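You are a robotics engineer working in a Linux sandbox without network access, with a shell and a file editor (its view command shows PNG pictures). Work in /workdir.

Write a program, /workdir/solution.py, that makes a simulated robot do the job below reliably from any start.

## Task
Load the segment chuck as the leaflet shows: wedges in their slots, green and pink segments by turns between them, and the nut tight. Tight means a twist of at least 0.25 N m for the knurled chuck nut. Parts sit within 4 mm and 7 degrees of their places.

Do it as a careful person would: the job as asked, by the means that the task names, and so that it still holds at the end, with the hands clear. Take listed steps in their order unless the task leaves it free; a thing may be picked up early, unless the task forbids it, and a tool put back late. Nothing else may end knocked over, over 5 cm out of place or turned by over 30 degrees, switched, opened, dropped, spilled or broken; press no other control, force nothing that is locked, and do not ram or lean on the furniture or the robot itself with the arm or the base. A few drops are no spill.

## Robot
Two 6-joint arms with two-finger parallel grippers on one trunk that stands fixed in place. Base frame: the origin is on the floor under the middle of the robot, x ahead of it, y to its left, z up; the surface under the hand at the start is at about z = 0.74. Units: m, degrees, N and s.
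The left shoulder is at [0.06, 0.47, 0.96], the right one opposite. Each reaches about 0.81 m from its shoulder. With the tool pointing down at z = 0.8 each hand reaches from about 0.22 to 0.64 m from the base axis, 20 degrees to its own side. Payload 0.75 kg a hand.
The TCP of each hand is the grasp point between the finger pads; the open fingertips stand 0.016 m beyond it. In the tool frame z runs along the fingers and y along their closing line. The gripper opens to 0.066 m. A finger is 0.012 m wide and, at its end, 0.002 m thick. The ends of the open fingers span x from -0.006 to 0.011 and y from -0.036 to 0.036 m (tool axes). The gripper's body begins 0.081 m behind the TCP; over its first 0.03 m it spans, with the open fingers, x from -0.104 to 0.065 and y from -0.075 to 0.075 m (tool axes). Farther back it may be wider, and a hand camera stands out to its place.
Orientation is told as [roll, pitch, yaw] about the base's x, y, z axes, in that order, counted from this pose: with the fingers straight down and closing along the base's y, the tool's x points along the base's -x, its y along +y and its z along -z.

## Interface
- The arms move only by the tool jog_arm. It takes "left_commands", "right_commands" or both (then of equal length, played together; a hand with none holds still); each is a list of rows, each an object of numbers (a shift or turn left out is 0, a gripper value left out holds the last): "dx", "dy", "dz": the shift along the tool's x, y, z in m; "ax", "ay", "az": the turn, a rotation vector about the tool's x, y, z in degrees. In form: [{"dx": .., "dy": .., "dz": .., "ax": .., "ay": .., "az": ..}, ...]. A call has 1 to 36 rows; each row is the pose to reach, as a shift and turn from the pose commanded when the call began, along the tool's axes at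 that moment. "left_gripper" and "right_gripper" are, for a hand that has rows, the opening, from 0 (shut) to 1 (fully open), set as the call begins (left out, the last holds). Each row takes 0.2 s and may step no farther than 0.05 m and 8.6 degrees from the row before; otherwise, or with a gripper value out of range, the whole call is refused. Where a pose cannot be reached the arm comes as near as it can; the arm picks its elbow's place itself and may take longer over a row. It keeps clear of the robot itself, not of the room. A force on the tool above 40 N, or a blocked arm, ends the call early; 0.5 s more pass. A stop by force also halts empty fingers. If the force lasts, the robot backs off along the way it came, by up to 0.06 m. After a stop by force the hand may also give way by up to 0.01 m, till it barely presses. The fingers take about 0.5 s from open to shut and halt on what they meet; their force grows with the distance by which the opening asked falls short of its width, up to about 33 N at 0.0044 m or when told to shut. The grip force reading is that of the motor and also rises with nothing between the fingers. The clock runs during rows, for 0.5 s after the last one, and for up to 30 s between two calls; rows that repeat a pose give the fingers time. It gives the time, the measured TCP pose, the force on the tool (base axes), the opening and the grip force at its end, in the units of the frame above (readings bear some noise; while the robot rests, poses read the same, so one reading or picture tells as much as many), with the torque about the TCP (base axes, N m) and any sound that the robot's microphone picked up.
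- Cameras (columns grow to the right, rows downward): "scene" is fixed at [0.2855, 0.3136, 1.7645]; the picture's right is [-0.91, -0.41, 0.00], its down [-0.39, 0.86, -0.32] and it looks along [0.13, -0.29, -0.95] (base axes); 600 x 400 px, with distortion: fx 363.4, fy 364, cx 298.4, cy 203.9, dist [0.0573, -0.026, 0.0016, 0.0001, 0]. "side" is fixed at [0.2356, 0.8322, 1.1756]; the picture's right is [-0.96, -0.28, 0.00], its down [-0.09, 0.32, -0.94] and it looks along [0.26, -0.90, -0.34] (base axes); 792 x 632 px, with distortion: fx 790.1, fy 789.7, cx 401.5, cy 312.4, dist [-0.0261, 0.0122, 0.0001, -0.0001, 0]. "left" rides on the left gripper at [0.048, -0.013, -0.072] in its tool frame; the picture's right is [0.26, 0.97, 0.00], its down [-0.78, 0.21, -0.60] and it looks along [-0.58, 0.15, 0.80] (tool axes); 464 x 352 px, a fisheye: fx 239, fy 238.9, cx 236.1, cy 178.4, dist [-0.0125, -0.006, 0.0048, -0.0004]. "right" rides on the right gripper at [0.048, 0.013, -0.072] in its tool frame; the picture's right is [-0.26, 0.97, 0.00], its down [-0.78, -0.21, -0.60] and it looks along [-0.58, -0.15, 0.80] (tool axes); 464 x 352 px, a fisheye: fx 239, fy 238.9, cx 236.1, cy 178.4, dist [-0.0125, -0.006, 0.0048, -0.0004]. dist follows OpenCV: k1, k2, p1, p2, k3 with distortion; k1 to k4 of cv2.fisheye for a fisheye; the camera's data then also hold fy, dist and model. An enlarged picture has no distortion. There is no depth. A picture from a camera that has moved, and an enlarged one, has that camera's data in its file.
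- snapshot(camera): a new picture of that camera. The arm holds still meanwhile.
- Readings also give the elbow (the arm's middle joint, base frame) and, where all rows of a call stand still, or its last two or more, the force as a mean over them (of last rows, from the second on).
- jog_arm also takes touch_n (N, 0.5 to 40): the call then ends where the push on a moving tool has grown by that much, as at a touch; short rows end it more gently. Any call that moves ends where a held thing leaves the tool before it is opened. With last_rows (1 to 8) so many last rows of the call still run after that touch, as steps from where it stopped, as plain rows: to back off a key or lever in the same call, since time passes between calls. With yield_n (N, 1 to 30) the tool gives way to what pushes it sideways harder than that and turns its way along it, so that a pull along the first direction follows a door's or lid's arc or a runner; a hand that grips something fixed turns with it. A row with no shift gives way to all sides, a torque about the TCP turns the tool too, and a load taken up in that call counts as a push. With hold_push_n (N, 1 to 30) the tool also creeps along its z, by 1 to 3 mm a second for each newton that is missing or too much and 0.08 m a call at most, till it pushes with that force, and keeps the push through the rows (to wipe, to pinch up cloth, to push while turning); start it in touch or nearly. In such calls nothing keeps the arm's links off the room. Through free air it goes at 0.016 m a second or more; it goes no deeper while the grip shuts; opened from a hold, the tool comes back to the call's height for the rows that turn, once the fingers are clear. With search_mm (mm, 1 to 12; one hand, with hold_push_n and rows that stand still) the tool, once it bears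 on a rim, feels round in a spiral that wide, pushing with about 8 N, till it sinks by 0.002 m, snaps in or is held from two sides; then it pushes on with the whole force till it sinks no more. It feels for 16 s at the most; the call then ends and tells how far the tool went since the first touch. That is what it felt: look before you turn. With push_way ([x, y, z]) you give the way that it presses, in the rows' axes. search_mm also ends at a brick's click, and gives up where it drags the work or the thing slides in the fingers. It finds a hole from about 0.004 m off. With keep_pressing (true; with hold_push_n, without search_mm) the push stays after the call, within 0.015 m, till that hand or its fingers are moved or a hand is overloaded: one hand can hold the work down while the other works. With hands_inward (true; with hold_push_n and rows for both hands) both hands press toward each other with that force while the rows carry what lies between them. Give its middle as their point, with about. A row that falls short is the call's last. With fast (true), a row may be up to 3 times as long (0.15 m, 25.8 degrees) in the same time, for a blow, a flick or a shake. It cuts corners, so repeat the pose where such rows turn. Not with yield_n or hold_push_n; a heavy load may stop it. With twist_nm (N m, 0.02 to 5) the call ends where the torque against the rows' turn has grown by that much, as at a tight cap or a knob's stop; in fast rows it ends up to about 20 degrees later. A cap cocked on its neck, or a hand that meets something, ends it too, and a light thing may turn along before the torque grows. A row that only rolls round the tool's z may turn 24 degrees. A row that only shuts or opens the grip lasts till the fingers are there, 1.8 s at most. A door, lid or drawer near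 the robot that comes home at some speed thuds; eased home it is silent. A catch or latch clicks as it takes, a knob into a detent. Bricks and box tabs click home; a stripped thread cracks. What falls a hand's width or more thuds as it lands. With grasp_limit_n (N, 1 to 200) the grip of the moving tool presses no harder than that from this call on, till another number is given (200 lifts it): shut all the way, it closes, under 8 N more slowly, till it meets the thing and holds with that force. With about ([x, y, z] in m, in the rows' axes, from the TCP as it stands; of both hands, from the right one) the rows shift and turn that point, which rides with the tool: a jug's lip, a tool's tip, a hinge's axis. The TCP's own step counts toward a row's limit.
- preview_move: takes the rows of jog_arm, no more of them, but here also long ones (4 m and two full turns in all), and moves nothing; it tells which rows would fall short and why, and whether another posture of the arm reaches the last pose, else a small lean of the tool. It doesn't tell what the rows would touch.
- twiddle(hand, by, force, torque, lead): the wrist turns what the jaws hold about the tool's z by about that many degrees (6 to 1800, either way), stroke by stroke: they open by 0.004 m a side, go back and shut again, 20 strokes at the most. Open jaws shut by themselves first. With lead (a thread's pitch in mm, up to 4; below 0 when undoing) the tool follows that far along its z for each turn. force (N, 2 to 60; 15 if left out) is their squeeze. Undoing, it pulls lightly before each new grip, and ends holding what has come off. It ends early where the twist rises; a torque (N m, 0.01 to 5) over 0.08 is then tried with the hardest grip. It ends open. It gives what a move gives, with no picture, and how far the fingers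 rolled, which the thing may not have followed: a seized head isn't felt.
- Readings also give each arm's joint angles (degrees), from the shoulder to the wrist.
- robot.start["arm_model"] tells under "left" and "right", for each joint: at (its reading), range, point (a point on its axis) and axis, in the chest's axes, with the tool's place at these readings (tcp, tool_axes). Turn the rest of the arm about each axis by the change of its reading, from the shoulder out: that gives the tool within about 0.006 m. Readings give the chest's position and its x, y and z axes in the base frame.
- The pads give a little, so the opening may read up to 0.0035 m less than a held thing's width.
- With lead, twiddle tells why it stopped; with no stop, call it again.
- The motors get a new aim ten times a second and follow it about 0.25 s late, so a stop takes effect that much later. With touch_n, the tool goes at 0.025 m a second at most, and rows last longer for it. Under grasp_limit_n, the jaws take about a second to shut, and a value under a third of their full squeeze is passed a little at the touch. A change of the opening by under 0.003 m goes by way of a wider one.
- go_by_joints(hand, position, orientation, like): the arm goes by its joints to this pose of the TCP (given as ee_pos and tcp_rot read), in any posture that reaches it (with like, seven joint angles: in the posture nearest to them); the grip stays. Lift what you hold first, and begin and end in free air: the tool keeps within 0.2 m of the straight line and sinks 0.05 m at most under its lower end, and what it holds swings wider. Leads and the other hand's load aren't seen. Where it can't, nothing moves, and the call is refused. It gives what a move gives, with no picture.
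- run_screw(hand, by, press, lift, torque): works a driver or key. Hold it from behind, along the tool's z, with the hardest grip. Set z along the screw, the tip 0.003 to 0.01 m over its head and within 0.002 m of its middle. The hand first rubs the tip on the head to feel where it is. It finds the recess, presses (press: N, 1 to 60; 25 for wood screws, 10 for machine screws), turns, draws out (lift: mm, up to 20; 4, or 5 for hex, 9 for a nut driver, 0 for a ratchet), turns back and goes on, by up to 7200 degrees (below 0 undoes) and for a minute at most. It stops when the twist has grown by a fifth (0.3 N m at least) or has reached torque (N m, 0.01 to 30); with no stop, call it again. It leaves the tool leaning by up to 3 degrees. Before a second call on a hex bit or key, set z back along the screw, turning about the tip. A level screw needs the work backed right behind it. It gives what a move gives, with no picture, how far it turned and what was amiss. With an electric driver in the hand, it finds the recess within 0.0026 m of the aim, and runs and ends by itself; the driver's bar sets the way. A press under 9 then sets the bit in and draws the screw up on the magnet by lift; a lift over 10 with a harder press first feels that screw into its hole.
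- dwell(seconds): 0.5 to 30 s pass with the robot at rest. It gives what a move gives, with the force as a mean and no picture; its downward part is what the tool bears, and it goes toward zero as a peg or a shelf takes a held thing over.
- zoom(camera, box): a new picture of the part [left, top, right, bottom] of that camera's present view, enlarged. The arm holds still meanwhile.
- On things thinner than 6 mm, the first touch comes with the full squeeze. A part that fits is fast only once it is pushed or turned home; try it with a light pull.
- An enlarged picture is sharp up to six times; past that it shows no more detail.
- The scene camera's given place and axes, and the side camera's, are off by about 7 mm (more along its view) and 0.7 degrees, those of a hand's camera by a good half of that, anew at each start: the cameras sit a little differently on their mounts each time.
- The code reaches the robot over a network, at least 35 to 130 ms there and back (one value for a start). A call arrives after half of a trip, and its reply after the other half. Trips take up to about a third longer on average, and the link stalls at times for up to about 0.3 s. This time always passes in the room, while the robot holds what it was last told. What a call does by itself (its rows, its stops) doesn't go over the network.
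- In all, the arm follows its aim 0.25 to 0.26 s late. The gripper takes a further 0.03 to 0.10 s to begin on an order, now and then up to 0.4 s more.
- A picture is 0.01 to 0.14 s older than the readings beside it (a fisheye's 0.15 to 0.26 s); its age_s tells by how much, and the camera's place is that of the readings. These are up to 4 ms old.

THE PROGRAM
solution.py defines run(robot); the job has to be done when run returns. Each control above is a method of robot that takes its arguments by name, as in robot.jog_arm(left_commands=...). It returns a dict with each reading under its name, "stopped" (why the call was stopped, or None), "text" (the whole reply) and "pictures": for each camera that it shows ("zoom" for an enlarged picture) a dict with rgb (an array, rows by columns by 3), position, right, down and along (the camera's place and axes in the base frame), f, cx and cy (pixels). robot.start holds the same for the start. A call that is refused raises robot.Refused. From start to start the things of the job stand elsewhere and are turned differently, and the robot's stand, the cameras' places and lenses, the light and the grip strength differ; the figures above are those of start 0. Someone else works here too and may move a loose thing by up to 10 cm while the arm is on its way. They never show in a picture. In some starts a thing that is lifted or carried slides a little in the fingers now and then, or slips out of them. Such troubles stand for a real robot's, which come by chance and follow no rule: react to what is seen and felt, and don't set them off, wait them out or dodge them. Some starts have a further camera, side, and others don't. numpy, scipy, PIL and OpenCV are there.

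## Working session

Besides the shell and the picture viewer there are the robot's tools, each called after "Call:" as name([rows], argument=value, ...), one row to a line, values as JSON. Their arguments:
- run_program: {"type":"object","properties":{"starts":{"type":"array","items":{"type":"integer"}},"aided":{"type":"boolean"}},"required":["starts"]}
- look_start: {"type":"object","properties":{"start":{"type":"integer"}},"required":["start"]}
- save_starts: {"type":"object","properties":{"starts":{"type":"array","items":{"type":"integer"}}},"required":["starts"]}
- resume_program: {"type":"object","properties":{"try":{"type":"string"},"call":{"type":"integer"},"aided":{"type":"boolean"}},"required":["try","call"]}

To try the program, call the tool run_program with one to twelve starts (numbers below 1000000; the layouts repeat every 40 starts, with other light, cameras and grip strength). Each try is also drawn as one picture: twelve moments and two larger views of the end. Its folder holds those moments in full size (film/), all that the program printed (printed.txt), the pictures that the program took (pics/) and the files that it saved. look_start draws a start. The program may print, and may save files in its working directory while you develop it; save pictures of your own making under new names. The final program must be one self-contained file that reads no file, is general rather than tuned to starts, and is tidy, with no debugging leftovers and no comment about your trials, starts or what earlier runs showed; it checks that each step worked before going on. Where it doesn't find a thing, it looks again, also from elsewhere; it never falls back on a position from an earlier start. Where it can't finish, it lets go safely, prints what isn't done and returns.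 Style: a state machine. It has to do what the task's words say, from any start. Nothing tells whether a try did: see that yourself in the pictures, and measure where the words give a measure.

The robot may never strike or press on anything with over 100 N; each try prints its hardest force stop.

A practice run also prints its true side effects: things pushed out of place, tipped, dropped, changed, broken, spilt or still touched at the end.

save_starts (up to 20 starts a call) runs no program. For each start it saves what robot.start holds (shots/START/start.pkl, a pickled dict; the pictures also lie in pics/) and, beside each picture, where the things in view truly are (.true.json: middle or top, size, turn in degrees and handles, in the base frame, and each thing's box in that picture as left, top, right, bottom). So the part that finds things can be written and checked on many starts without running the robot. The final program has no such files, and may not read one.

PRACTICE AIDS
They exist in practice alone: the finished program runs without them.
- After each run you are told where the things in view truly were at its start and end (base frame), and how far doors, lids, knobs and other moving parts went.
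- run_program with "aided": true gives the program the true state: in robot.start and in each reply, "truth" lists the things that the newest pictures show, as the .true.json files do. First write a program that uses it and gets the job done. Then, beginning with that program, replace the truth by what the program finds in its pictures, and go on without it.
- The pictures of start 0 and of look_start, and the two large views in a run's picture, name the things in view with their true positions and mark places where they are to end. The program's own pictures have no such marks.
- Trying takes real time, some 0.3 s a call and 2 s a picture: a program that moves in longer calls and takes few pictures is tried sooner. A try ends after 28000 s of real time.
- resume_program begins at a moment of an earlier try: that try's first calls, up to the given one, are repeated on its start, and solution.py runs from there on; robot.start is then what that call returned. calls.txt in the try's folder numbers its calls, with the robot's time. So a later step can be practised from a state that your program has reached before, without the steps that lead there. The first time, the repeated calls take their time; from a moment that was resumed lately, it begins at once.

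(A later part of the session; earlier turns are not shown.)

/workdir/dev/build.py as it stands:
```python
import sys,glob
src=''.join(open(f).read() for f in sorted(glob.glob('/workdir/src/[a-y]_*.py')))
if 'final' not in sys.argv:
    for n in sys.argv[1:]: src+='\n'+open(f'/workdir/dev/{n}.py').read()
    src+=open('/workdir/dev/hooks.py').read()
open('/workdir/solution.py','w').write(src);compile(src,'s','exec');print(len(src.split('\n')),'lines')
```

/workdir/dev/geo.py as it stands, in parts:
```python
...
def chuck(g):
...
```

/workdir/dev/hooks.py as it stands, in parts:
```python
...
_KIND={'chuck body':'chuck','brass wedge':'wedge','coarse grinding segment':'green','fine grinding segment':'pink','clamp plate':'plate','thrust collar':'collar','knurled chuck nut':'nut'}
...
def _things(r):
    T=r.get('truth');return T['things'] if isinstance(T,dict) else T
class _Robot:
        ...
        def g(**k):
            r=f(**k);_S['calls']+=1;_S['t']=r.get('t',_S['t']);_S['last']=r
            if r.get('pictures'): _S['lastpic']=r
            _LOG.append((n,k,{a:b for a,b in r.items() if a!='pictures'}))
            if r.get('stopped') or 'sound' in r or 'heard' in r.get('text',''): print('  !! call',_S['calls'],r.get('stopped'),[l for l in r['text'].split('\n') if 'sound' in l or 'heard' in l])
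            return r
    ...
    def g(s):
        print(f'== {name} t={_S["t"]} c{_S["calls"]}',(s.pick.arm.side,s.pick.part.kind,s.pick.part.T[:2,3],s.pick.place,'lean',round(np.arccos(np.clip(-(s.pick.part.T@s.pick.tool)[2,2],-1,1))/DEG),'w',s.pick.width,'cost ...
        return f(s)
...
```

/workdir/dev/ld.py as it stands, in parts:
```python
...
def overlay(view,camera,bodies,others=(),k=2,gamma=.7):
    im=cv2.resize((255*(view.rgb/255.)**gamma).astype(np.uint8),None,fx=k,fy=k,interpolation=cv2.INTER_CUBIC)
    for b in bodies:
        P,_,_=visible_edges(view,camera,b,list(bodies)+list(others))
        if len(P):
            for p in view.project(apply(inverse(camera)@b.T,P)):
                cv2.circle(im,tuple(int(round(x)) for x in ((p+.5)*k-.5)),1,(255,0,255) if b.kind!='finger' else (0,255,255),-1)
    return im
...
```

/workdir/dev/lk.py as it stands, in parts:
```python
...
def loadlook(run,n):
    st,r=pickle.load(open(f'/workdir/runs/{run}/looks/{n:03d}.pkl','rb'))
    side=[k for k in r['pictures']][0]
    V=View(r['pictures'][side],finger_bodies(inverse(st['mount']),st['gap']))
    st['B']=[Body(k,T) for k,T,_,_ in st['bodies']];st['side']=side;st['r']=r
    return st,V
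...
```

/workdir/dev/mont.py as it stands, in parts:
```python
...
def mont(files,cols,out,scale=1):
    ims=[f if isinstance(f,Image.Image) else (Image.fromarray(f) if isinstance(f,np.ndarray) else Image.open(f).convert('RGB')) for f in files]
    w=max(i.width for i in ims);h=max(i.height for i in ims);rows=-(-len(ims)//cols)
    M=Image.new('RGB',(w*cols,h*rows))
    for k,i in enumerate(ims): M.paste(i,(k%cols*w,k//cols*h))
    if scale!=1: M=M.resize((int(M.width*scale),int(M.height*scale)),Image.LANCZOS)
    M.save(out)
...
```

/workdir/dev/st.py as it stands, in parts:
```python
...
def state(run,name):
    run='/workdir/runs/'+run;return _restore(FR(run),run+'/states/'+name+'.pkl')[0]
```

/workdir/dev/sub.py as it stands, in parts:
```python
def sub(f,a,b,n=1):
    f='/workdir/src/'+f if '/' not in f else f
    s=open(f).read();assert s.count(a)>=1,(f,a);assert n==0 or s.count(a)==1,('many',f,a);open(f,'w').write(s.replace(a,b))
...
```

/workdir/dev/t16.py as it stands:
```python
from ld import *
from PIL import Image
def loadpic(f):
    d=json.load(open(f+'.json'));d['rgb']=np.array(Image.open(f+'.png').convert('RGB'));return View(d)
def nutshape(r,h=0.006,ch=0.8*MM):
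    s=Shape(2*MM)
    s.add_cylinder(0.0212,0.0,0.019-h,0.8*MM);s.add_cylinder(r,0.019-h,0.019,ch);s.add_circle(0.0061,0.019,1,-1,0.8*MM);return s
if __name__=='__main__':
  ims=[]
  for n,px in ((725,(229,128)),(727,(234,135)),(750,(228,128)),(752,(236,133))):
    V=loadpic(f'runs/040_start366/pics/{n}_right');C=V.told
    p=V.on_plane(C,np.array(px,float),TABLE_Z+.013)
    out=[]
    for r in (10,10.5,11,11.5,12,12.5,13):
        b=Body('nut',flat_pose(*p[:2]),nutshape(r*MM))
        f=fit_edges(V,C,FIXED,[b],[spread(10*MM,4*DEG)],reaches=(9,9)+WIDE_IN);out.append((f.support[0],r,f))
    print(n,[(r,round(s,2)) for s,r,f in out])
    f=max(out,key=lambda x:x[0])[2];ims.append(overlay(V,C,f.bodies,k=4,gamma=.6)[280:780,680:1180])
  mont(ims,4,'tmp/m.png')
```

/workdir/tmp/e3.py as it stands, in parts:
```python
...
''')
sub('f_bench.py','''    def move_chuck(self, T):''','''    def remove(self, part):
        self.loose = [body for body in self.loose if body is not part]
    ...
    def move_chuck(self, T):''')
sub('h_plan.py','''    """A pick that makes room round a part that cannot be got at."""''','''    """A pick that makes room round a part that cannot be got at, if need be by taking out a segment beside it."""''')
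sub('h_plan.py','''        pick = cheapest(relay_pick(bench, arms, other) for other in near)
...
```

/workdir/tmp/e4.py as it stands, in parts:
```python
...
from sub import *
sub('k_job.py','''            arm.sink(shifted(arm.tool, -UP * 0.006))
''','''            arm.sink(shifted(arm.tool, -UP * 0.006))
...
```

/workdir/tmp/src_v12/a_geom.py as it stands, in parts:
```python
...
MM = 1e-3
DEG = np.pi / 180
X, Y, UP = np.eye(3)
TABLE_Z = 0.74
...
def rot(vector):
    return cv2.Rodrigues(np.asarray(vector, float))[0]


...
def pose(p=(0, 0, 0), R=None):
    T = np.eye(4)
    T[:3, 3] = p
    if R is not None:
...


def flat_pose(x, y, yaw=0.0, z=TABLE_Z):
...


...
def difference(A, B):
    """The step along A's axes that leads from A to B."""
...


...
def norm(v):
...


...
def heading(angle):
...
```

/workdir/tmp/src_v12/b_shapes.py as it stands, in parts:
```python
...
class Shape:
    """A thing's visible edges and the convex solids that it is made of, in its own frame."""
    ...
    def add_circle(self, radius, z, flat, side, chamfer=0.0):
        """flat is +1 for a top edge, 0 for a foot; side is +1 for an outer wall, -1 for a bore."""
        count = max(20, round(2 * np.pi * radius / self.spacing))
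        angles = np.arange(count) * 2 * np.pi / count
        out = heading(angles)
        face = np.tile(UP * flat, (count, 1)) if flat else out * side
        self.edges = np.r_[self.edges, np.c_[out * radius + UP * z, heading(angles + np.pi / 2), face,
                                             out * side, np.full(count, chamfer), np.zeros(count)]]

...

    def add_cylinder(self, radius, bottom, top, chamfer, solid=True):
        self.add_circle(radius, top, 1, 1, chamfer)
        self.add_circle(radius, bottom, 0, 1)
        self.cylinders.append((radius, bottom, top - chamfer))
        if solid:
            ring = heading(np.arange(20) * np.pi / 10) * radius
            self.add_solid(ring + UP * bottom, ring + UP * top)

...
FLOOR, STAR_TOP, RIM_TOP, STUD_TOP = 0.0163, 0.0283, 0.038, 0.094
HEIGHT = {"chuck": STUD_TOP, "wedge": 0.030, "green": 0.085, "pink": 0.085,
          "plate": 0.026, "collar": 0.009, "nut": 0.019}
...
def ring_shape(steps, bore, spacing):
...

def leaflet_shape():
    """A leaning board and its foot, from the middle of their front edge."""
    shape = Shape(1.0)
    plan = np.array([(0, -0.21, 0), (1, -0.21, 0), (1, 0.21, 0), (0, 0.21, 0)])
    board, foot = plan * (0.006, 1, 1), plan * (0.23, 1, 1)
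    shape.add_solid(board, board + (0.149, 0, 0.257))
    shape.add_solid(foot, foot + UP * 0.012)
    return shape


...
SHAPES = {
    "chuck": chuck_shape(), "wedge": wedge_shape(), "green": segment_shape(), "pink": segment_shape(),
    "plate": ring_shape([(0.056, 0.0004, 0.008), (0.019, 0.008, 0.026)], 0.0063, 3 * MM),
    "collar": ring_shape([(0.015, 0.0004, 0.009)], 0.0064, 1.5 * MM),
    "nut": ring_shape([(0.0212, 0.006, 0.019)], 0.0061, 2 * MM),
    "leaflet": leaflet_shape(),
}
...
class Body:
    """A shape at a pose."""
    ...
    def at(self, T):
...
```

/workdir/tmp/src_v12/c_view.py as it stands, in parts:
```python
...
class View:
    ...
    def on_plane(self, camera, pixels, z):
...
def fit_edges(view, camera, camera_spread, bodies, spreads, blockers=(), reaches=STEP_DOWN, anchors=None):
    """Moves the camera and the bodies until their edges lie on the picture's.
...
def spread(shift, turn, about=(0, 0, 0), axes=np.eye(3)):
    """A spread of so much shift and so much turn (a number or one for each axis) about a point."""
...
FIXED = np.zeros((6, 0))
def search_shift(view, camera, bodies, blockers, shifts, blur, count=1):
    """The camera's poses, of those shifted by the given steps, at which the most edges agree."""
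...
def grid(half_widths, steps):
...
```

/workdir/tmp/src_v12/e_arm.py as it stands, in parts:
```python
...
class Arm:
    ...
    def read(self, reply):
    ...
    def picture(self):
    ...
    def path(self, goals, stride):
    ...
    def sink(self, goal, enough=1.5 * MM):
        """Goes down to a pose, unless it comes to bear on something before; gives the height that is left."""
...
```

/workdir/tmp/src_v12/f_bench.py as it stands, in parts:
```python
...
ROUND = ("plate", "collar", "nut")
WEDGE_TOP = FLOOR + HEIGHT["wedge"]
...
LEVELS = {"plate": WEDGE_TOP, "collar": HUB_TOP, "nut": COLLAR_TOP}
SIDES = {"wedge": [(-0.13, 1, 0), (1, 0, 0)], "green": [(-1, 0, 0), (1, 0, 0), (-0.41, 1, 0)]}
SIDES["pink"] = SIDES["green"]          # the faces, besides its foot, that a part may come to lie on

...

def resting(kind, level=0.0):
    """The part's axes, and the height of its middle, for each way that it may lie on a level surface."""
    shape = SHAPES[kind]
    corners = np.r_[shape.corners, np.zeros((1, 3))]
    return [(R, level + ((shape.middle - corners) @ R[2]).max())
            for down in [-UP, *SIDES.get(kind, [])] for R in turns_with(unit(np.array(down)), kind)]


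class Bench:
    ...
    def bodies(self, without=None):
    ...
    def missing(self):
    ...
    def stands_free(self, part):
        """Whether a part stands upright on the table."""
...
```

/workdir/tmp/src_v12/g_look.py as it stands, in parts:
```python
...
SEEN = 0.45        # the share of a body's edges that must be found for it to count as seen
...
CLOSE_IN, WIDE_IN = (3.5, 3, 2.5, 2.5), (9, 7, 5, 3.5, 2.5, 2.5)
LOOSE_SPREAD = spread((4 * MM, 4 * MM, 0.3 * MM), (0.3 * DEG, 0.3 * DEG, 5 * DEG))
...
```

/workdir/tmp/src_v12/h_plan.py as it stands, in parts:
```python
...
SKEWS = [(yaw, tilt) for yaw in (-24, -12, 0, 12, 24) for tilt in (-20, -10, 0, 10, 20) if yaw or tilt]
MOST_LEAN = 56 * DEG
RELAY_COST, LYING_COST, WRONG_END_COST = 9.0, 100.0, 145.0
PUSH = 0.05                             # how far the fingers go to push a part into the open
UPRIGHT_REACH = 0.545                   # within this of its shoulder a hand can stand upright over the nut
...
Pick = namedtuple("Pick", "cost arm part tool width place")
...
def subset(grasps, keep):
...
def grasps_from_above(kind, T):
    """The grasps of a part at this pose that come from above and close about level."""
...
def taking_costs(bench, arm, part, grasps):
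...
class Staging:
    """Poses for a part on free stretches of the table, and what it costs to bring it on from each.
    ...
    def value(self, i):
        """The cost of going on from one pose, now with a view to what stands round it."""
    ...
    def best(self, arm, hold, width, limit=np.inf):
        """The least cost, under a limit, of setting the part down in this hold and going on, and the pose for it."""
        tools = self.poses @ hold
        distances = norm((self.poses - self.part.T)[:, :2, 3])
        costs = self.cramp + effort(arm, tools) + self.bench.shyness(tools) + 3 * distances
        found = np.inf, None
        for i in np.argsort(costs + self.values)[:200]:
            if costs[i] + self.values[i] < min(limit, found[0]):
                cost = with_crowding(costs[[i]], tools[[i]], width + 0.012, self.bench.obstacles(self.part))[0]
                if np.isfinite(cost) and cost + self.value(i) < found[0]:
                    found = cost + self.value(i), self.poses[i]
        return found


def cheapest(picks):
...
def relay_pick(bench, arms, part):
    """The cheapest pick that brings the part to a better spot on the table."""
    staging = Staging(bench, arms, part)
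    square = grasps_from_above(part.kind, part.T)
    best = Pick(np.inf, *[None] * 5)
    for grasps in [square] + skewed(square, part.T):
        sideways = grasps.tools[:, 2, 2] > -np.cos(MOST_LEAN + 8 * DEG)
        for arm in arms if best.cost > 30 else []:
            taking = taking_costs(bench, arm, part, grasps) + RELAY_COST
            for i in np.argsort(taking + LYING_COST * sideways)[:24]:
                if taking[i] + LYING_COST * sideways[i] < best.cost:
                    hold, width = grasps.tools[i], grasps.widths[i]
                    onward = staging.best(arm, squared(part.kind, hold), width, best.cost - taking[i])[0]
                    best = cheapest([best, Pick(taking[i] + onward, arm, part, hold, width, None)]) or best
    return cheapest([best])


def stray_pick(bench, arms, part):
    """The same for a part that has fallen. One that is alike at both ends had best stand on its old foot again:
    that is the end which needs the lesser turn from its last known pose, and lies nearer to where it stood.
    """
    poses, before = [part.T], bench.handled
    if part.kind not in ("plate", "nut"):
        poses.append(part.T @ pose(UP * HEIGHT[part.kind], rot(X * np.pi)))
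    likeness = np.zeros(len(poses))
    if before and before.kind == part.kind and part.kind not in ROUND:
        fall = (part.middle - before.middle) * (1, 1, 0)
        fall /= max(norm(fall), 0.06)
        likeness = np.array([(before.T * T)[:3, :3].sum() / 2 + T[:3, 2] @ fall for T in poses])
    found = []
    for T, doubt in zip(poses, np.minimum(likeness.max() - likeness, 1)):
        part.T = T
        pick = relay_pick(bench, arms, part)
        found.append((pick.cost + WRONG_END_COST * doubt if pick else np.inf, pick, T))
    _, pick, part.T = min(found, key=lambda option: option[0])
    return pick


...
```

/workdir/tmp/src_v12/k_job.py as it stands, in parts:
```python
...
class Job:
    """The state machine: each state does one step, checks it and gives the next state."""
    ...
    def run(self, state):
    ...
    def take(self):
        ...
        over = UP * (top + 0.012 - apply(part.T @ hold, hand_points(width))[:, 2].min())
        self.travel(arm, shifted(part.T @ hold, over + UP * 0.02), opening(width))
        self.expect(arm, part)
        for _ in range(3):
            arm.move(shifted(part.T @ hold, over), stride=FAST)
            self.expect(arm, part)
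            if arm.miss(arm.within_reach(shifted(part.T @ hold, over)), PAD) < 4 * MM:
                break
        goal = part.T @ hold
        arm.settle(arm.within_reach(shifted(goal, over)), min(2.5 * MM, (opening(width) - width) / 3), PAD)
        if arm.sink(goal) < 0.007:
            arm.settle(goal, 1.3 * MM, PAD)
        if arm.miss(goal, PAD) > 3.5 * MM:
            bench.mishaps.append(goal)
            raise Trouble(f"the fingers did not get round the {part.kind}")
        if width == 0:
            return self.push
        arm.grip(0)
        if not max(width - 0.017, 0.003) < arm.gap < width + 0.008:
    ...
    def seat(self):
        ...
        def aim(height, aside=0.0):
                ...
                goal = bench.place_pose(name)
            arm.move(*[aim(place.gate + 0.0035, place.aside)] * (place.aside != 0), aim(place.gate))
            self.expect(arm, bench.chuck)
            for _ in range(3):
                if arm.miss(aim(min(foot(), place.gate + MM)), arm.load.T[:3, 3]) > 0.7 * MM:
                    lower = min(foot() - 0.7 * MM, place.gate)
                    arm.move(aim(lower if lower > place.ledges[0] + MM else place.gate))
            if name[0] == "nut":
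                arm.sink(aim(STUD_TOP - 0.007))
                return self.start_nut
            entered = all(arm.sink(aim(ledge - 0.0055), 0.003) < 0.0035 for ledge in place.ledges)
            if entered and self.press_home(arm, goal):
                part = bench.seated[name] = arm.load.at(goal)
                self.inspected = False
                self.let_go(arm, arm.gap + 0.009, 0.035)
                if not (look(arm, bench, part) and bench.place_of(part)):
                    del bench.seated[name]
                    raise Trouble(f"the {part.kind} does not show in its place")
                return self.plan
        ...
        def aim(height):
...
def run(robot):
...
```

View /workdir/tmp/m.png

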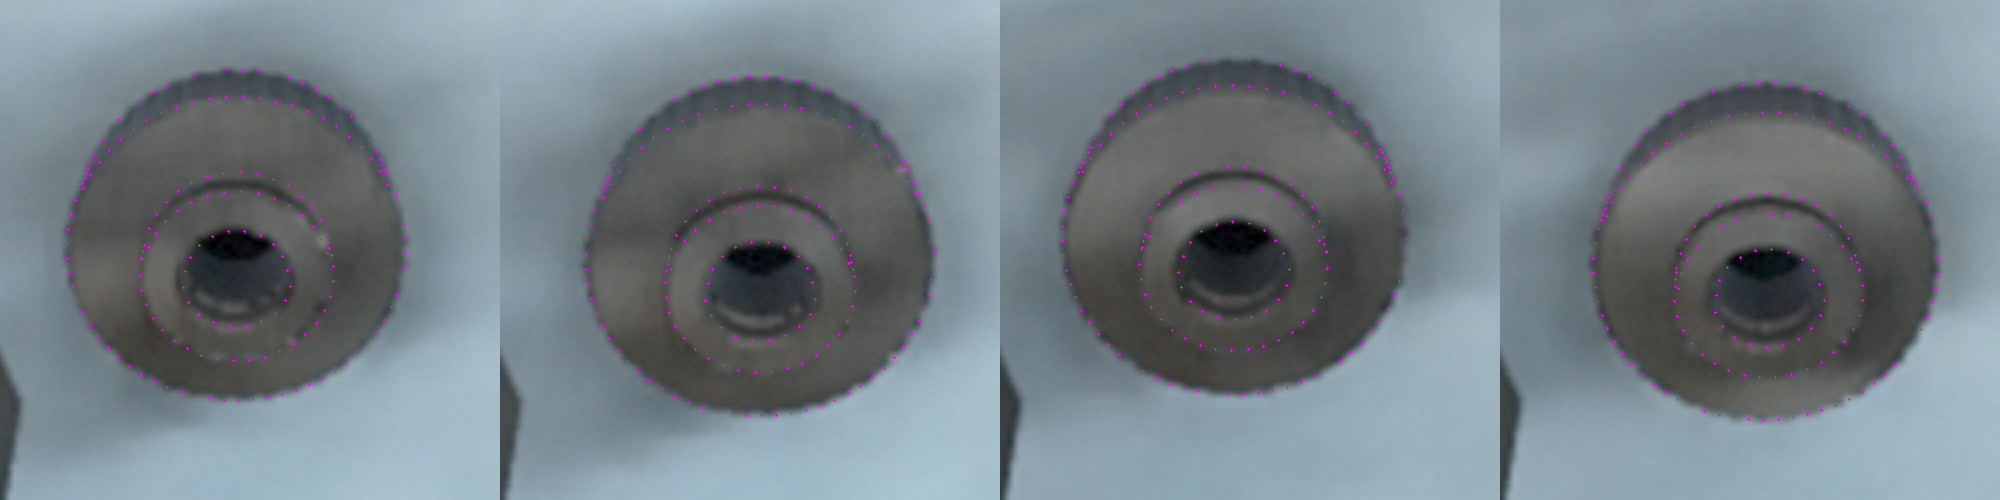

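```bash
cd /workdir && cat > dev/t17.py <<'E'
from t16 import *
import itertools
tot={}
pics=((725,(229,128),None),(727,(234,135),None),(750,(228,128),None),(752,(236,133),None),(803,(237,130),None),(805,(238,132),None),(931,(236,165),.078),(966,(236,170),.075),(1021,(237,172),.075))
best={}
for n,px,d in pics:
    V=loadpic(f'runs/040_start366/pics/{n}_right');C=V.told
    p=V.on_plane(C,np.array(px,float),TABLE_Z+.015+(0.081 if d else 0))
    b=Body('nut',pose(p-UP*.015),nutshape(.011,.004))
    T=fit_edges(V,C,FIXED,[b],[spread(15*MM,4*DEG)],reaches=(12,12,9,9)+WIDE_IN).bodies[0].T
    for r,h in itertools.product((10.5,11,11.5),(2,3,4,5,6)):
        b=Body('nut',T,nutshape(r*MM,h*MM))
        f=fit_edges(V,C,FIXED,[b],[spread(10*MM,4*DEG)],reaches=WIDE_IN);tot.setdefault((r,h),[]).append(f.support[0]);best[n,r,h]=(V,C,f)
for k,v in tot.items(): print(k,np.mean(v).round(3),np.round(v,2))
r,h=max(tot,key=lambda k:np.mean(tot[k]))
mont([overlay(V,C,f.bodies,k=4,gamma=.6)[y:y+560,660:1220] for n,y in ((727,260),(752,260),(931,400),(1021,400)) for V,C,f in [best[n,r,h]]],4,'tmp/m.png',.85)
E
python3 dev/t17.py
```

```text
(10.5, 2) 0.668 [0.7  0.7  0.7  0.7  0.72 0.73 0.44 0.65 0.66]
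(10.5, 3) 0.672 [0.7  0.71 0.69 0.7  0.72 0.73 0.44 0.66 0.69]
(10.5, 4) 0.676 [0.73 0.71 0.71 0.71 0.73 0.73 0.45 0.65 0.68]
(10.5, 5) 0.706 [0.76 0.74 0.72 0.73 0.76 0.75 0.43 0.73 0.73]
(10.5, 6) 0.705 [0.76 0.75 0.71 0.73 0.75 0.76 0.38 0.76 0.73]
(11, 2) 0.68 [0.7  0.69 0.73 0.72 0.73 0.72 0.45 0.7  0.69]
(11, 3) 0.688 [0.74 0.7  0.75 0.75 0.75 0.74 0.44 0.67 0.67]
(11, 4) 0.725 [0.78 0.75 0.77 0.77 0.78 0.78 0.44 0.74 0.71]
(11, 5) 0.729 [0.79 0.79 0.77 0.79 0.79 0.81 0.42 0.71 0.7 ]
(11, 6) 0.724 [0.78 0.77 0.74 0.77 0.79 0.79 0.41 0.74 0.73]
(11.5, 2) 0.679 [0.7  0.67 0.74 0.74 0.73 0.7  0.43 0.7  0.69]
(11.5, 3) 0.718 [0.76 0.73 0.79 0.8  0.77 0.75 0.41 0.73 0.72]
(11.5, 4) 0.745 [0.79 0.76 0.8  0.82 0.8  0.8  0.43 0.76 0.75]
(11.5, 5) 0.738 [0.8  0.77 0.77 0.81 0.78 0.81 0.43 0.78 0.7 ]
(11.5, 6) 0.707 [0.78 0.74 0.71 0.75 0.75 0.78 0.44 0.71 0.7 ]
```

View /workdir/tmp/m.png

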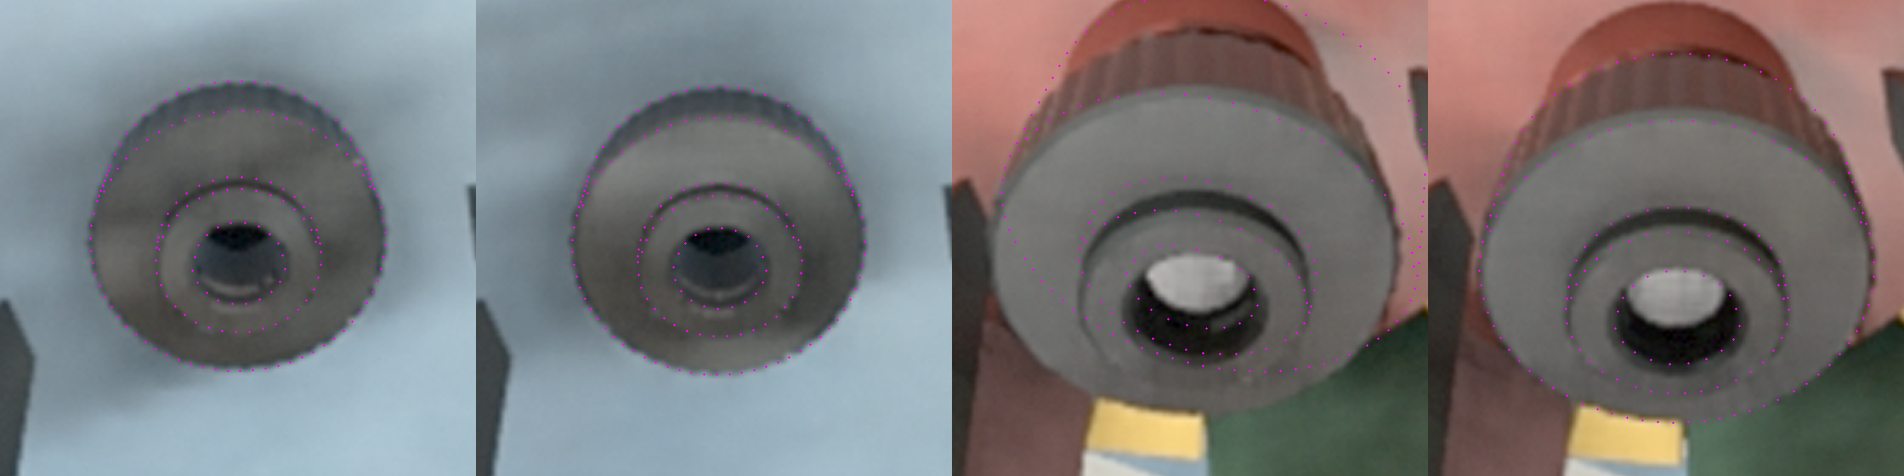

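```bash
cd /workdir && cat dev/sub.py; sed -n 168,195p src/c_view.py; sed -n '/^def _wrap2/,$p' dev/hooks.py; cat dev/lim.py; cat dev/drops.py | head -50; diff -r src tmp/src_v12 && echo same
```

```text
def sub(f,a,b,n=1):
    f='/workdir/src/'+f if '/' not in f else f
    s=open(f).read();assert s.count(a)>=1,(f,a);assert n==0 or s.count(a)==1,('many',f,a);open(f,'w').write(s.replace(a,b))
def between(f,a,b,new):
    f='/workdir/src/'+f if '/' not in f else f
    s=open(f).read();i=s.index(a);j=s.index(b,i) if b else len(s);open(f,'w').write(s[:i]+new+s[j:])
def search_shift(view, camera, bodies, blockers, shifts, blur, count=1):
    """The camera's poses, of those shifted by the given steps, at which the most edges agree."""
    points, along = [], []
    for body in bodies:
        p, t, _ = visible_edges(view, camera, body, list(bodies) + list(blockers))
        points.append(apply(inverse(camera) @ body.T, p))
        along.append(t @ (camera[:3, :3].T @ body.T[:3, :3]).T)
    points, along = np.concatenate(points), np.concatenate(along)
    if len(points) < 10:
        return [camera]
    stride = 1 + len(points) // 350
    points, along = points[::stride], along[::stride]
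    normals = image_normals(view, points, along)[1]
    gx, gy = (cv2.Sobel(view.tones, -1, *d, scale=1 / 8) for d in ((1, 0), (0, 1)))
    field = np.dstack([(gx * gx - gy * gy).sum(2), (2 * gx * gy).sum(2)])
    field /= (norm(field) + 0.05)[..., None]
    field = cv2.GaussianBlur(field, (0, 0), blur)
    wanted = np.c_[normals[:, 0] ** 2 - normals[:, 1] ** 2, 2 * normals[:, 0] * normals[:, 1]]
    pixels = view.project(points[None] - (shifts @ camera[:3, :3])[:, None])
    scores = ((sample(field, pixels) * wanted).sum(2) * view.shows(pixels)).sum(1)
    found = []
    for _ in range(count):
        best = shifts[scores.argmax()]
        found.append(shifted(camera, best))
        scores[norm(shifts - best) < 0.3 * norm(shifts).max()] = -np.inf
    return found


def _wrap2(name):
    f=getattr(Job,name)
    def g(s):
        _dump(s,name)
        if _S['t']>LIMIT: print('TIME LIMIT');return None
        return f(s)
    setattr(Job,name,g)
LIMIT=globals().get('LIMIT',1700)
for _n in [n for n in 'survey plan start_nut recover inspect seat set_down'.split() if hasattr(Job,n)]: _wrap2(_n)
if 'RESUME' in globals():
    def run(robot):
        old=sys.stdout;sys.stdout=open('out.txt','w',buffering=1)
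        try:
            if 'SPAN' in globals(): globals()['LIMIT']=robot.start['t']+SPAN
            j,state=_restore(_Robot(robot),RESUME[min(RESUME,key=lambda t:abs(t-robot.start['t']))]);_S['job']=j;j.run(state);_end(j)
        except BaseException: print(traceback.format_exc())
        finally:
            sys.stdout=old;pickle.dump(_LOG,open('log.pkl','wb'))
            print(''.join(l for l in open('out.txt') if l[0] not in ' =')[-600:])
LIMIT=2200
LIMIT=2300
import random as _random
_D=dict(n=0,rng=None,done=set())
_travel0=Job.travel
def _travel1(s,arm,goal,gap=None):
    if _D['rng'] is None: _D['rng']=_random.Random(int(abs(s.robot.start['left_ee_pos'][0])*1e4))
    g=_D['rng'];key=len(s.bench.seated)
    if arm.load and key not in _D['done']:
        _D['done'].add(key)
        if g.random()<DROP_P.get(arm.load.kind,0):
            for o in s.arms:
                if o is not arm: s.park(o)
            P=arm.path(route(arm,s.bench,goal),FAST);k=g.randrange(2,len(P))
            arm.follow(P[:k]);T=arm.tool@arm.load.T
            print(f'DROP {arm.load.kind} row {k}/{len(P)} foot {(T[2,3]-.74)*1e3:.0f} r {norm((T-s.bench.chuck.T)[:2,3])*1e3:.0f}')
            arm.follow((P[k:k+2]),arm.gap+.012);arm.grip(0);arm.grip(0)
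            raise Trouble('dropped')
    return _travel0(s,arm,goal,gap)
Job.travel=_travel1
DROP_P=dict(wedge=.3,green=.3,pink=.3,plate=.4,collar=.4,nut=.4)
same
```

```bash
cd /workdir && cat > tmp/e1.py <<'E'
import sys;sys.path.insert(0,'dev')
from sub import *
sub('b_shapes.py','''"""flat is +1 for a top edge, 0 for a foot; side is +1 for an outer wall, -1 for a bore."""''',
 '''"""flat is +1 for a top edge, -1 for an underside, 0 for a foot; side is +1 for a wall, -1 for a bore."""''')
sub('b_shapes.py','''    def add_cylinder(self, radius, bottom, top, chamfer, solid=True):
        self.add_circle(radius, top, 1, 1, chamfer)
        self.add_circle(radius, bottom, 0, 1)
''','''    def add_cylinder(self, radius, bottom, top, chamfer, solid=True, flats=(1, 0)):
        for z, flat in zip((top, bottom), flats):
            self.add_circle(radius, z, flat, 1, chamfer * abs(flat))
''')
sub('b_shapes.py','''def leaflet_shape():''','''def nut_shape():
    """A knurled ring that stands on a boss."""
    shape = Shape(2 * MM)
    shape.add_cylinder(0.0212, 0.0048, HEIGHT["nut"], 0.8 * MM, flats=(1, -1))
    shape.add_cylinder(0.0114, 0, 0.0048, 0.8 * MM, flats=(0, -1))
    shape.add_circle(0.0061, HEIGHT["nut"], 1, -1, 0.8 * MM)
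    shape.add_circle(0.0061, 0, -1, -1, 0.8 * MM)
    return shape


def leaflet_shape():''')
sub('b_shapes.py','''    "nut": ring_shape([(0.0212, 0.006, 0.019)], 0.0061, 2 * MM),
    "leaflet": leaflet_shape(),''','''    "nut": nut_shape(), "leaflet": leaflet_shape(),''')
E
python3 tmp/e1.py && cat > dev/t18.py <<'E'
from lk import *
from t16 import loadpic
import re
from multiprocessing import Pool
OLD=ring_shape([(0.0212, 0.006, 0.019)], 0.0061, 2 * MM)
def up(T): return T@pose(UP*.019,rot(X*np.pi))
def both(V,C,T,others=()):
    o=[]
    for b in (Body('nut',T,OLD),Body('nut',T),Body('nut',up(T))):
        f=fit_edges(V,C,FIXED,[b],[spread(3*MM,1.5*DEG,b.shape.middle)],others,reaches=WIDE_IN);o.append(f)
    return o
def one(run):
    res=[];on=False
    for l in open(f'runs/{run}/out.txt'):
        if l.startswith('=='): on=l.startswith('== take') and "'nut'" in l.split('array')[0]
        m=re.match(r'  look (\d+) ',l)
        if on and m and 'NOFIT' not in l:
            st,V=loadlook(run,int(m[1]));b=[x for x,y in zip(st['B'],st['bodies']) if y[3]][0]
            others=[x for x in st['B'] if x is not b]
            C=search_shift(V,st['cam'],[b],[],grid((.02,.02,0),.002)@st['cam'][:3,:3].T,2.)[0]
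            b0=Body('nut',b.T,OLD);C=fit_edges(V,C,st['room'],[b0],[LOOSE_SPREAD],reaches=WIDE_IN);T=C.bodies[0].T;C=C.camera
            o=both(V,C,T,others)
            res.append((run,int(m[1]),norm(C[:3,3]-T[:3,3]),*[f.support[0] for f in o],*(difference(o[0].bodies[0].T,o[1].bodies[0].T)*U)))
    return res
if __name__=='__main__':
    runs=sorted(os.path.basename(os.path.dirname(f)) for f in glob.glob('runs/0[23]*/looks') if f[5:8] in('026','031','033','035','039'))
    R=sum(Pool(4).map(one,runs),[]);A=np.array([r[2:] for r in R]);print(len(R),'looks')
    for q in (0,5,50,95,100): print(q,np.percentile(A,q,0).round(2),'diff',np.percentile(A[:,3]-A[:,2],q).round(2))
    for r in sorted(R,key=lambda r:r[4]-r[5])[:5]: print(r[:2],np.round(r[2:6],2))
    for n,px in ((725,(229,128)),(727,(234,135)),(750,(228,128)),(752,(236,133)),(803,(237,130)),(805,(238,132)),(723,(234,97)),(748,(234,98))):
        V=loadpic(f'runs/040_start366/pics/{n}_right');C=V.told
        p=V.on_plane(C,np.array(px,float),TABLE_Z+.015)
        T=fit_edges(V,C,FIXED,[Body('nut',flat_pose(*p[:2]),OLD)],[spread(12*MM,DEG)],reaches=(12,9,9)+WIDE_IN).bodies[0].T
        print(n,[f.support[0].round(2) for f in both(V,C,T)])
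E
nproc; time python3 dev/t18.py
```

```text
2
125 looks
0 [ 0.12  0.77  0.78  0.5  -0.19 -0.16 -0.21 -0.21 -0.31 -0.01] diff -0.44
5 [ 0.12  0.8   0.8   0.51 -0.09 -0.08 -0.15 -0.11 -0.14 -0.01] diff -0.36
50 [ 0.14  0.86  0.86  0.56  0.01 -0.01 -0.08 -0.01 -0.02  0.  ] diff -0.3
95 [ 0.23  0.91  0.9   0.58  0.1   0.08 -0.01  0.12  0.11  0.01] diff -0.25
100 [0.24 0.96 0.96 0.6  0.13 0.32 0.04 0.19 0.15 0.01] diff -0.23
('033_start331', 137) [0.21 0.78 0.78 0.55]
('026_start259', 109) [0.24 0.83 0.84 0.6 ]
('026_start278', 115) [0.13 0.8  0.8  0.56]
('033_start325', 178) [0.22 0.81 0.81 0.58]
('039_start357', 157) [0.14 0.81 0.81 0.57]
725 [np.float64(0.8), np.float64(0.8), np.float64(0.8)]
727 [np.float64(0.78), np.float64(0.78), np.float64(0.79)]
750 [np.float64(0.82), np.float64(0.82), np.float64(0.79)]
752 [np.float64(0.82), np.float64(0.82), np.float64(0.81)]
803 [np.float64(0.8), np.float64(0.8), np.float64(0.8)]
805 [np.float64(0.82), np.float64(0.82), np.float64(0.82)]
723 [np.float64(0.9), np.float64(0.9), np.float64(0.85)]
748 [np.float64(0.89), np.float64(0.89), np.float64(0.87)]
real	0m6.604s
user	0m11.212s
sys	0m0.584s
```

```bash
cd /workdir && cat > tmp/e2.py <<'E'
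import sys;sys.path.insert(0,'dev')
from sub import *
sub('f_bench.py','''SIDES = {"wedge": [(-0.13, 1, 0), (1, 0, 0)], "green": [(-1, 0, 0), (1, 0, 0), (-0.41, 1, 0)]}
''','''SIDES = {"wedge": [(-0.13, 1, 0), (1, 0, 0)], "green": [(-1, 0, 0), (1, 0, 0), (-0.41, 1, 0)],
         "collar": [(1, 0, 0)], "nut": [(1, 0, 0), (0, 0, 1)]}
''')
sub('f_bench.py','''def resting(kind, level=0.0):''','''def upended(part):
    return part.at(part.T @ pose(UP * HEIGHT[part.kind], rot(X * np.pi)))


def resting(kind, level=0.0):''')
sub('h_plan.py','''        poses.append(part.T @ pose(UP * HEIGHT[part.kind], rot(X * np.pi)))''','''        poses.append(upended(part).T)''')
sub('h_plan.py','''        tools = self.poses @ hold
        distances = norm((self.poses - self.part.T)[:, :2, 3])
''','''        poses = self.poses
        if self.part.kind in ROUND:   # on its rim it is rolled till the fingers come from above
            roll = pose(R=rot(-UP * np.arctan2(hold[1, 2], hold[0, 2])))
            poses = np.where(abs(poses[:, 2:3, 2:3]) < 0.1, poses @ roll, poses)
        tools = poses @ hold
        distances = norm((poses - self.part.T)[:, :2, 3])
''')
sub('h_plan.py','''found = cost + self.value(i), self.poses[i]''','''found = cost + self.value(i), poses[i]''')
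sub('h_plan.py','''        sideways = grasps.tools[:, 2, 2] > -np.cos(MOST_LEAN + 8 * DEG)
''','''        detours = LYING_COST * np.digitize(grasps.tools[:, 2, 2], -np.cos(RIGHTING_TURNS))
''')
sub('h_plan.py','''np.argsort(taking + LYING_COST * sideways)[:24]''','''np.argsort(taking + detours)[:24]''')
sub('h_plan.py','''taking[i] + LYING_COST * sideways[i] <''','''taking[i] + detours[i] <''')
sub('h_plan.py','''MOST_LEAN = 56 * DEG
''','''MOST_LEAN = 56 * DEG
RIGHTING_TURNS = 64 * DEG, 145 * DEG    # held within these of its top, a part can be stood up, or laid on its side
''')
s=open('src/g_look.py').read().rstrip('\n')
s+='''


def other_way_up(arm, bench, nut):
    """Whether the nut's boss shows at the other end than its pose has it."""
    view, room = arm.picture(), spread(3 * MM, 1.5 * DEG, nut.shape.middle)
    fits = [fit_edges(view, arm.camera, FIXED, [body], [room], bench.bodies(nut), WIDE_IN)
            for body in (nut, upended(nut))]
    this, other = ((fit.support - SEEN) @ fit.counts for fit in fits)
    return other > max(this, 0)


'''
open('src/g_look.py','w').write(s)
sub('k_job.py','''                break
        goal = part.T @ hold
''','''                break
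        if part.kind == "nut" and other_way_up(arm, bench, part):
            part.T = upended(part).T
            return self.plan
        goal = part.T @ hold
''')
sub('k_job.py','''                arm.sink(aim(STUD_TOP - 0.007))
                return self.start_nut
''','''                if arm.sink(aim(STUD_TOP - 0.007)) > 1.5 * MM:   # it has met the thread
                    return self.start_nut
                break
''')
E
python3 tmp/e2.py && awk 'length>120' src/*.py; cat dev/ttop.py; cat dev/t11.py | head -40; sed -n '/^def rot/,/^$/p' src/a_geom.py
```

```text
from tdoubt import *
import time
n=0
for f in sorted(sum((glob.glob(f'/workdir/runs/{p}*/top_*.pkl') for p in sys.argv[1:]),[])):
    c=int(f.split('top_')[1][:-4]);run=os.path.dirname(f)
    if c>600: continue
    S=[s for s in glob.glob(run+'/states/*_survey.pkl') if int(s.split('/')[-1].split('_')[0])<c];s=max(S,key=lambda s:int(s.split('/')[-1].split('_')[0]))
    d=pickle.load(open(s,'rb'));b=Bench();bd=lambda x:x and Body(x[0],x[1].copy());b.chuck=bd(d['chuck']);b.seated={k:bd(x) for k,x in d['seated'].items()}
    P,T=pickle.load(open(f,'rb'));V=View(P);T=T and (T['things'] if isinstance(T,dict) else T)
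    sight=Sight(V,V.told);b.edge,b.leaflet=sight.near_edge(),sight.find_leaflet();sight.cover(b.leaflet,10)
    ok=sight.find_chuck(b);low=min(sight.seats(b).values(),default=1);h=find_parts([sight],b);n+=1
    false=[x.kind for x in b.loose if T and min(norm(x.middle-t['centre']) for t in T if KIND[t['name']]==x.kind)>.045]
    odd=Counter(KIND[t['name']] for t in T if t['tilt']>3) if T else {}
    if not ok or low<.6 or b.missing()!=odd or false: print(f[14:-4],ok,f'{low:.2f}',len(b.seated),dict(b.missing()),'odd',dict(odd),'false',false,len(h),flush=True)
print(n)
from st import *
import glob
for run,rec in (('033_start328',286),('033_start330',281),('033_start335',351),('031_start313',401),('026_start277',162)):
    r=state(run,f'{rec}_recover');a=[a for a in r.arms if a.load][0]
    L=pickle.load(open(f'/workdir/runs/{run}/log.pkl','rb'));a.read(L[rec][2])
    n=min(int(f.split('/')[-1].split('_')[0]) for f in glob.glob(f'/workdir/runs/{run}/states/*_plan.pkl') if int(f.split('/')[-1].split('_')[0])>rec)
    j=state(run,f'{n}_plan');b=j.bench;before=b.handled=a.load.at(a.tool@a.load.T)
    for step in range(3):
        S=[p for p in b.loose if not b.stands_free(p)]
        if not S: break
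        part=S[0];before=b.handled;fall=(part.middle-before.middle)*(1,1,0);t=time.process_time()
        p=stray_pick(b,j.arms,part)
        print(run,n,part.kind,'mid',part.middle.round(3),'fall',fall.round(3),'top',part.T[:3,2].round(2),'trace',(before.T*part.T)[:3,:3].sum().round(2),p and (round(p.cost,1),p.arm.side,p.width,round(np.arccos(-(part.T@p.tool)[2,2])/DEG)),f'{time.process_time()-t:.1f}s')
        if not p: break
        b.loose.remove(part);hold=squared(part.kind,p.tool);g=Staging(b,j.arms,part).best(p.arm,hold,p.width)[1]
        print('     ->',g[:3,3].round(2),g[:3,2].round(2),'lean',round(np.arccos(-(g@hold)[2,2])/DEG));b.handled=part.at(g);b.loose.append(part.at(g))
def rot(vector):
    return cv2.Rodrigues(np.asarray(vector, float))[0]

def rot_vector(R):
    return Rotation.from_matrix(R).as_rotvec()
```

```bash
cd /workdir && cat dev/st.py; cat > dev/t19.py <<'E'
from st import *
import glob,re,time
from multiprocessing import Pool
def one(run):
    rng=np.random.default_rng(int(run[-3:]));out=[]
    t=open(f'/workdir/runs/{run}/out.txt').read()
    c=re.findall(r"== take t=\S+ c(\d+) \('\w+', 'nut'",t)
    if not c: return ''
    for case in ('flip','rim','plate','collar'):
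        j=state(run,f'{c[0]}_plan');b=j.bench;b.loose=[];kind='collar' if case=='collar' else 'nut'
        if kind=='collar': del b.seated['collar',0]
        while True:
            p=np.array([rng.uniform(.28,.62),rng.uniform(-.5,.5),TABLE_Z])
            if b.room(p[None]+UP*.01)[0]>.03 and norm((p-b.chuck.middle)[:2])>.13: break
        if case=='plate': p=b.chuck.T[:3,3]+heading(np.array(rng.uniform(0,7)))*.042+UP*(WEDGE_TOP+.008)
        L=[x for x in resting(kind) if (x[0][2,2]<-.9 if case in('flip','plate') else abs(x[0][2,2])<.1)];R,h=L[rng.integers(len(L))]
        R=R@rot(UP*rng.uniform(0,7));b.loose=[Body(kind,pose(p+UP*h-R@SHAPES[kind].middle,R))];s=f'{run[-3:]} {case} {p[:2].round(2)}'
        for step in range(4):
            part=b.loose[0]
            if b.stands_free(part): s+=' OK';break
            t0=time.process_time();k=stray_pick(b,j.arms,part)
            if not k: s+=' NONE';break
            b.loose=[];g=Staging(b,j.arms,part).best(k.arm,k.tool,k.width)[1]
            s+=f' |{k.cost:.0f} {k.arm.side[0]} lean {np.arccos(-(part.T@k.tool)[2,2])/DEG:.0f}>{np.arccos(-(g@k.tool)[2,2])/DEG:.0f} z{g[2,2]:.0f} {time.process_time()-t0:.1f}s'
            b.loose=[part.at(g)]
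        out.append(s)
    return '\n'.join(out)
if __name__=='__main__':
    for s in Pool(2).map(one,[f'039_start{n}' for n in range(348,358)]): print(s)
E
time python3 dev/t19.py
```

```text
from ld import *
import time
class FR:
    def __init__(s,run): s.start=pickle.load(open(run+'/log.pkl','rb'))[0][2]
_h=open('/workdir/dev/hooks.py').read();_S={}
exec(_h[_h.index('def _restore'):_h.index('def _wrap2')])
def state(run,name):
    run='/workdir/runs/'+run;return _restore(FR(run),run+'/states/'+name+'.pkl')[0]
348 flip [0.35 0.14] |123 l lean 44>46 z0 1.4s |21 l lean 50>40 z1 1.4s OK
348 rim [0.5  0.24] |117 l lean 9>2 z0 1.0s |20 l lean 50>40 z1 1.0s OK
348 plate [ 0.39 -0.01] |213 r lean 20>20 z-1 1.3s |122 r lean 36>54 z0 0.9s |18 r lean 50>40 z1 1.6s OK
348 collar [ 0.37 -0.46] |18 r lean 43>48 z1 8.1s OK
349 flip [ 0.55 -0.26] |123 r lean 44>46 z0 0.8s |17 r lean 50>40 z1 1.0s OK
349 rim [0.43 0.46] |20 l lean 50>40 z1 1.5s OK
349 plate [ 0.39 -0.02] |214 r lean 20>20 z-1 1.3s |122 r lean 36>54 z0 0.9s |17 r lean 50>40 z1 0.9s OK
349 collar [0.49 0.28] |19 l lean 42>48 z1 10.7s OK
350 flip [ 0.58 -0.05] |124 r lean 44>46 z0 0.8s |18 r lean 50>40 z1 1.5s OK
350 rim [0.51 0.23] |20 l lean 50>40 z1 1.0s OK
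350 plate [0.4  0.01] |214 l lean 20>20 z-1 1.3s |123 l lean 36>54 z0 0.9s |20 l lean 50>40 z1 1.0s OK
350 collar [ 0.4  -0.33] |18 r lean 43>48 z1 9.0s OK
351 flip [ 0.48 -0.49] |123 r lean 36>54 z0 0.9s |18 r lean 50>40 z1 1.7s OK
351 rim [ 0.54 -0.45] |18 r lean 50>40 z1 1.3s OK
351 plate [0.38 0.  ] |214 r lean 20>20 z-1 1.4s |123 r lean 36>54 z0 0.9s |18 r lean 50>40 z1 1.4s OK
351 collar [0.36 0.29] |20 l lean 42>48 z1 6.9s OK
352 flip [0.54 0.16] |123 l lean 44>46 z0 0.8s |19 l lean 50>40 z1 1.1s OK
352 rim [0.41 0.37] |19 l lean 54>40 z1 1.4s OK
352 plate [0.33 0.03] NONE
352 collar [0.6  0.33] |19 l lean 43>48 z1 10.7s OK
353 flip [ 0.55 -0.45] |122 r lean 44>46 z0 0.7s |18 r lean 50>40 z1 1.4s OK
353 rim [0.53 0.47] |117 l lean 5>2 z0 0.9s |19 l lean 50>40 z1 1.6s OK
353 plate [0.39 0.02] NONE
353 collar [ 0.38 -0.24] |19 r lean 43>48 z1 7.9s OK
354 flip [ 0.49 -0.33] |123 r lean 36>54 z0 0.8s |18 r lean 50>40 z1 1.2s OK
354 rim [0.61 0.34] |79 l lean 51>40 z1 1.2s OK
354 plate [ 0.38 -0.06] |215 r lean 20>20 z-1 1.1s |123 r lean 36>54 z0 0.9s |18 r lean 50>40 z1 1.5s OK
354 collar [0.6  0.27] |20 l lean 50>40 z1 7.0s OK
355 flip [0.35 0.19] |123 l lean 36>54 z0 0.8s |27 l lean 50>40 z1 1.7s OK
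355 rim [ 0.43 -0.26] |17 r lean 50>40 z1 1.3s OK
355 plate [ 0.38 -0.09] |213 r lean 12>12 z-1 1.2s |122 r lean 36>54 z0 0.8s |17 r lean 50>40 z1 1.0s OK
355 collar [ 0.52 -0.32] |18 r lean 51>40 z1 9.1s OK
356 flip [ 0.49 -0.23] |123 r lean 44>46 z0 0.8s |18 r lean 50>40 z1 1.5s OK
356 rim [0.55 0.22] |22 l lean 50>40 z1 1.1s OK
356 plate [0.39 0.03] NONE
356 collar [ 0.33 -0.43] |19 r lean 43>48 z1 6.9s OK
357 flip [ 0.38 -0.22] |122 r lean 44>46 z0 0.8s |18 r lean 50>40 z1 1.8s OK
357 rim [ 0.62 -0.39] |118 r lean 13>6 z0 0.6s |18 r lean 50>40 z1 1.1s OK
357 plate [ 0.35 -0.06] NONE
357 collar [ 0.3  -0.29] |18 r lean 51>40 z1 8.1s OK
real	1m23.521s
user	2m26.315s
sys	0m4.428s
```

```bash
cd /workdir && cat > dev/flip.py <<'E'
LIMIT=700
_F=dict(todo=None,checked=0,want=None)
_St=Staging
class Staging(_St):
    def __init__(s,b,a,p):
        _St.__init__(s,b,a,p)
        if _F['want'] is not None:
            s.values=np.where(abs(s.poses[:,2,2]-_F['want'])<.1,0.,np.inf);s.unchecked=set()
def _devpick(j,part):
    st=Staging(j.bench,j.arms,part);g=grasps_from_above(part.kind,part.T);turn=np.arccos(-g.tools[:,2,2])/DEG
    g=subset(g,(turn>38)&(turn<52) if _F['want']==0 else (turn>128)&(turn<142));best=None
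    for arm in j.arms:
        c=taking_costs(j.bench,arm,part,g)
        for i in np.argsort(c)[:12]:
            if np.isfinite(c[i]): best=cheapest([best,Pick(c[i]+st.best(arm,g.tools[i],g.widths[i])[0],arm,part,g.tools[i],g.widths[i],None)])
    return best
_planF=Job.plan
def _plan3(s):
    b=s.bench;tr={_KIND[t['name']]:t['tilt'] for t in _things(s.robot.snapshot(camera='scene')) if _KIND[t['name']] in('nut','collar')}
    P={p.kind:p for p in b.loose};print(' TILT',tr,{k:round(P[k].T[2,2],2) for k in('nut','collar') if k in P})
    if _F['todo'] is None:
        n=int(abs(s.robot.start['left_ee_pos'][0])*1e4)%3
        _F['todo']=[[('nut',0),('nut',-1)],[('nut',0),('collar',0)],[('nut',0),('nut',-1),('collar',0)]][n];print('TODO',n)
    while _F['todo']:
        k,w=_F['todo'].pop(0);_F['want']=w
        s.pick=k in P and _devpick(s,P[k])
        if s.pick: return s.take
        if k in P: print('nopick',k)
    if _F['want'] is not None:
        _F['want']=None;b.handled=None;print('SET',*tr.values());return s.survey
    if not all(b.stands_free(p) for p in b.loose): return _planF(s)
    if b.missing(): print('MISSING',dict(b.missing()),tr);return None
    if _F['checked']: print('FINE' if max(tr.values())<5 else 'WRONG',*tr.values());return None
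    s.pick=relay_pick(b,s.arms,P['nut']);return s.take
Job.plan=_plan3
_owu=other_way_up
def other_way_up(a,b,n):
    r=_owu(a,b,n);print('  other_way_up',r,round(n.T[2,2],2))
    if not r and _F['want'] is None and n.T[2,2]>.9: _F['checked']=1
    return r
E
python3 dev/build.py flip
```

```text
2516 lines
```

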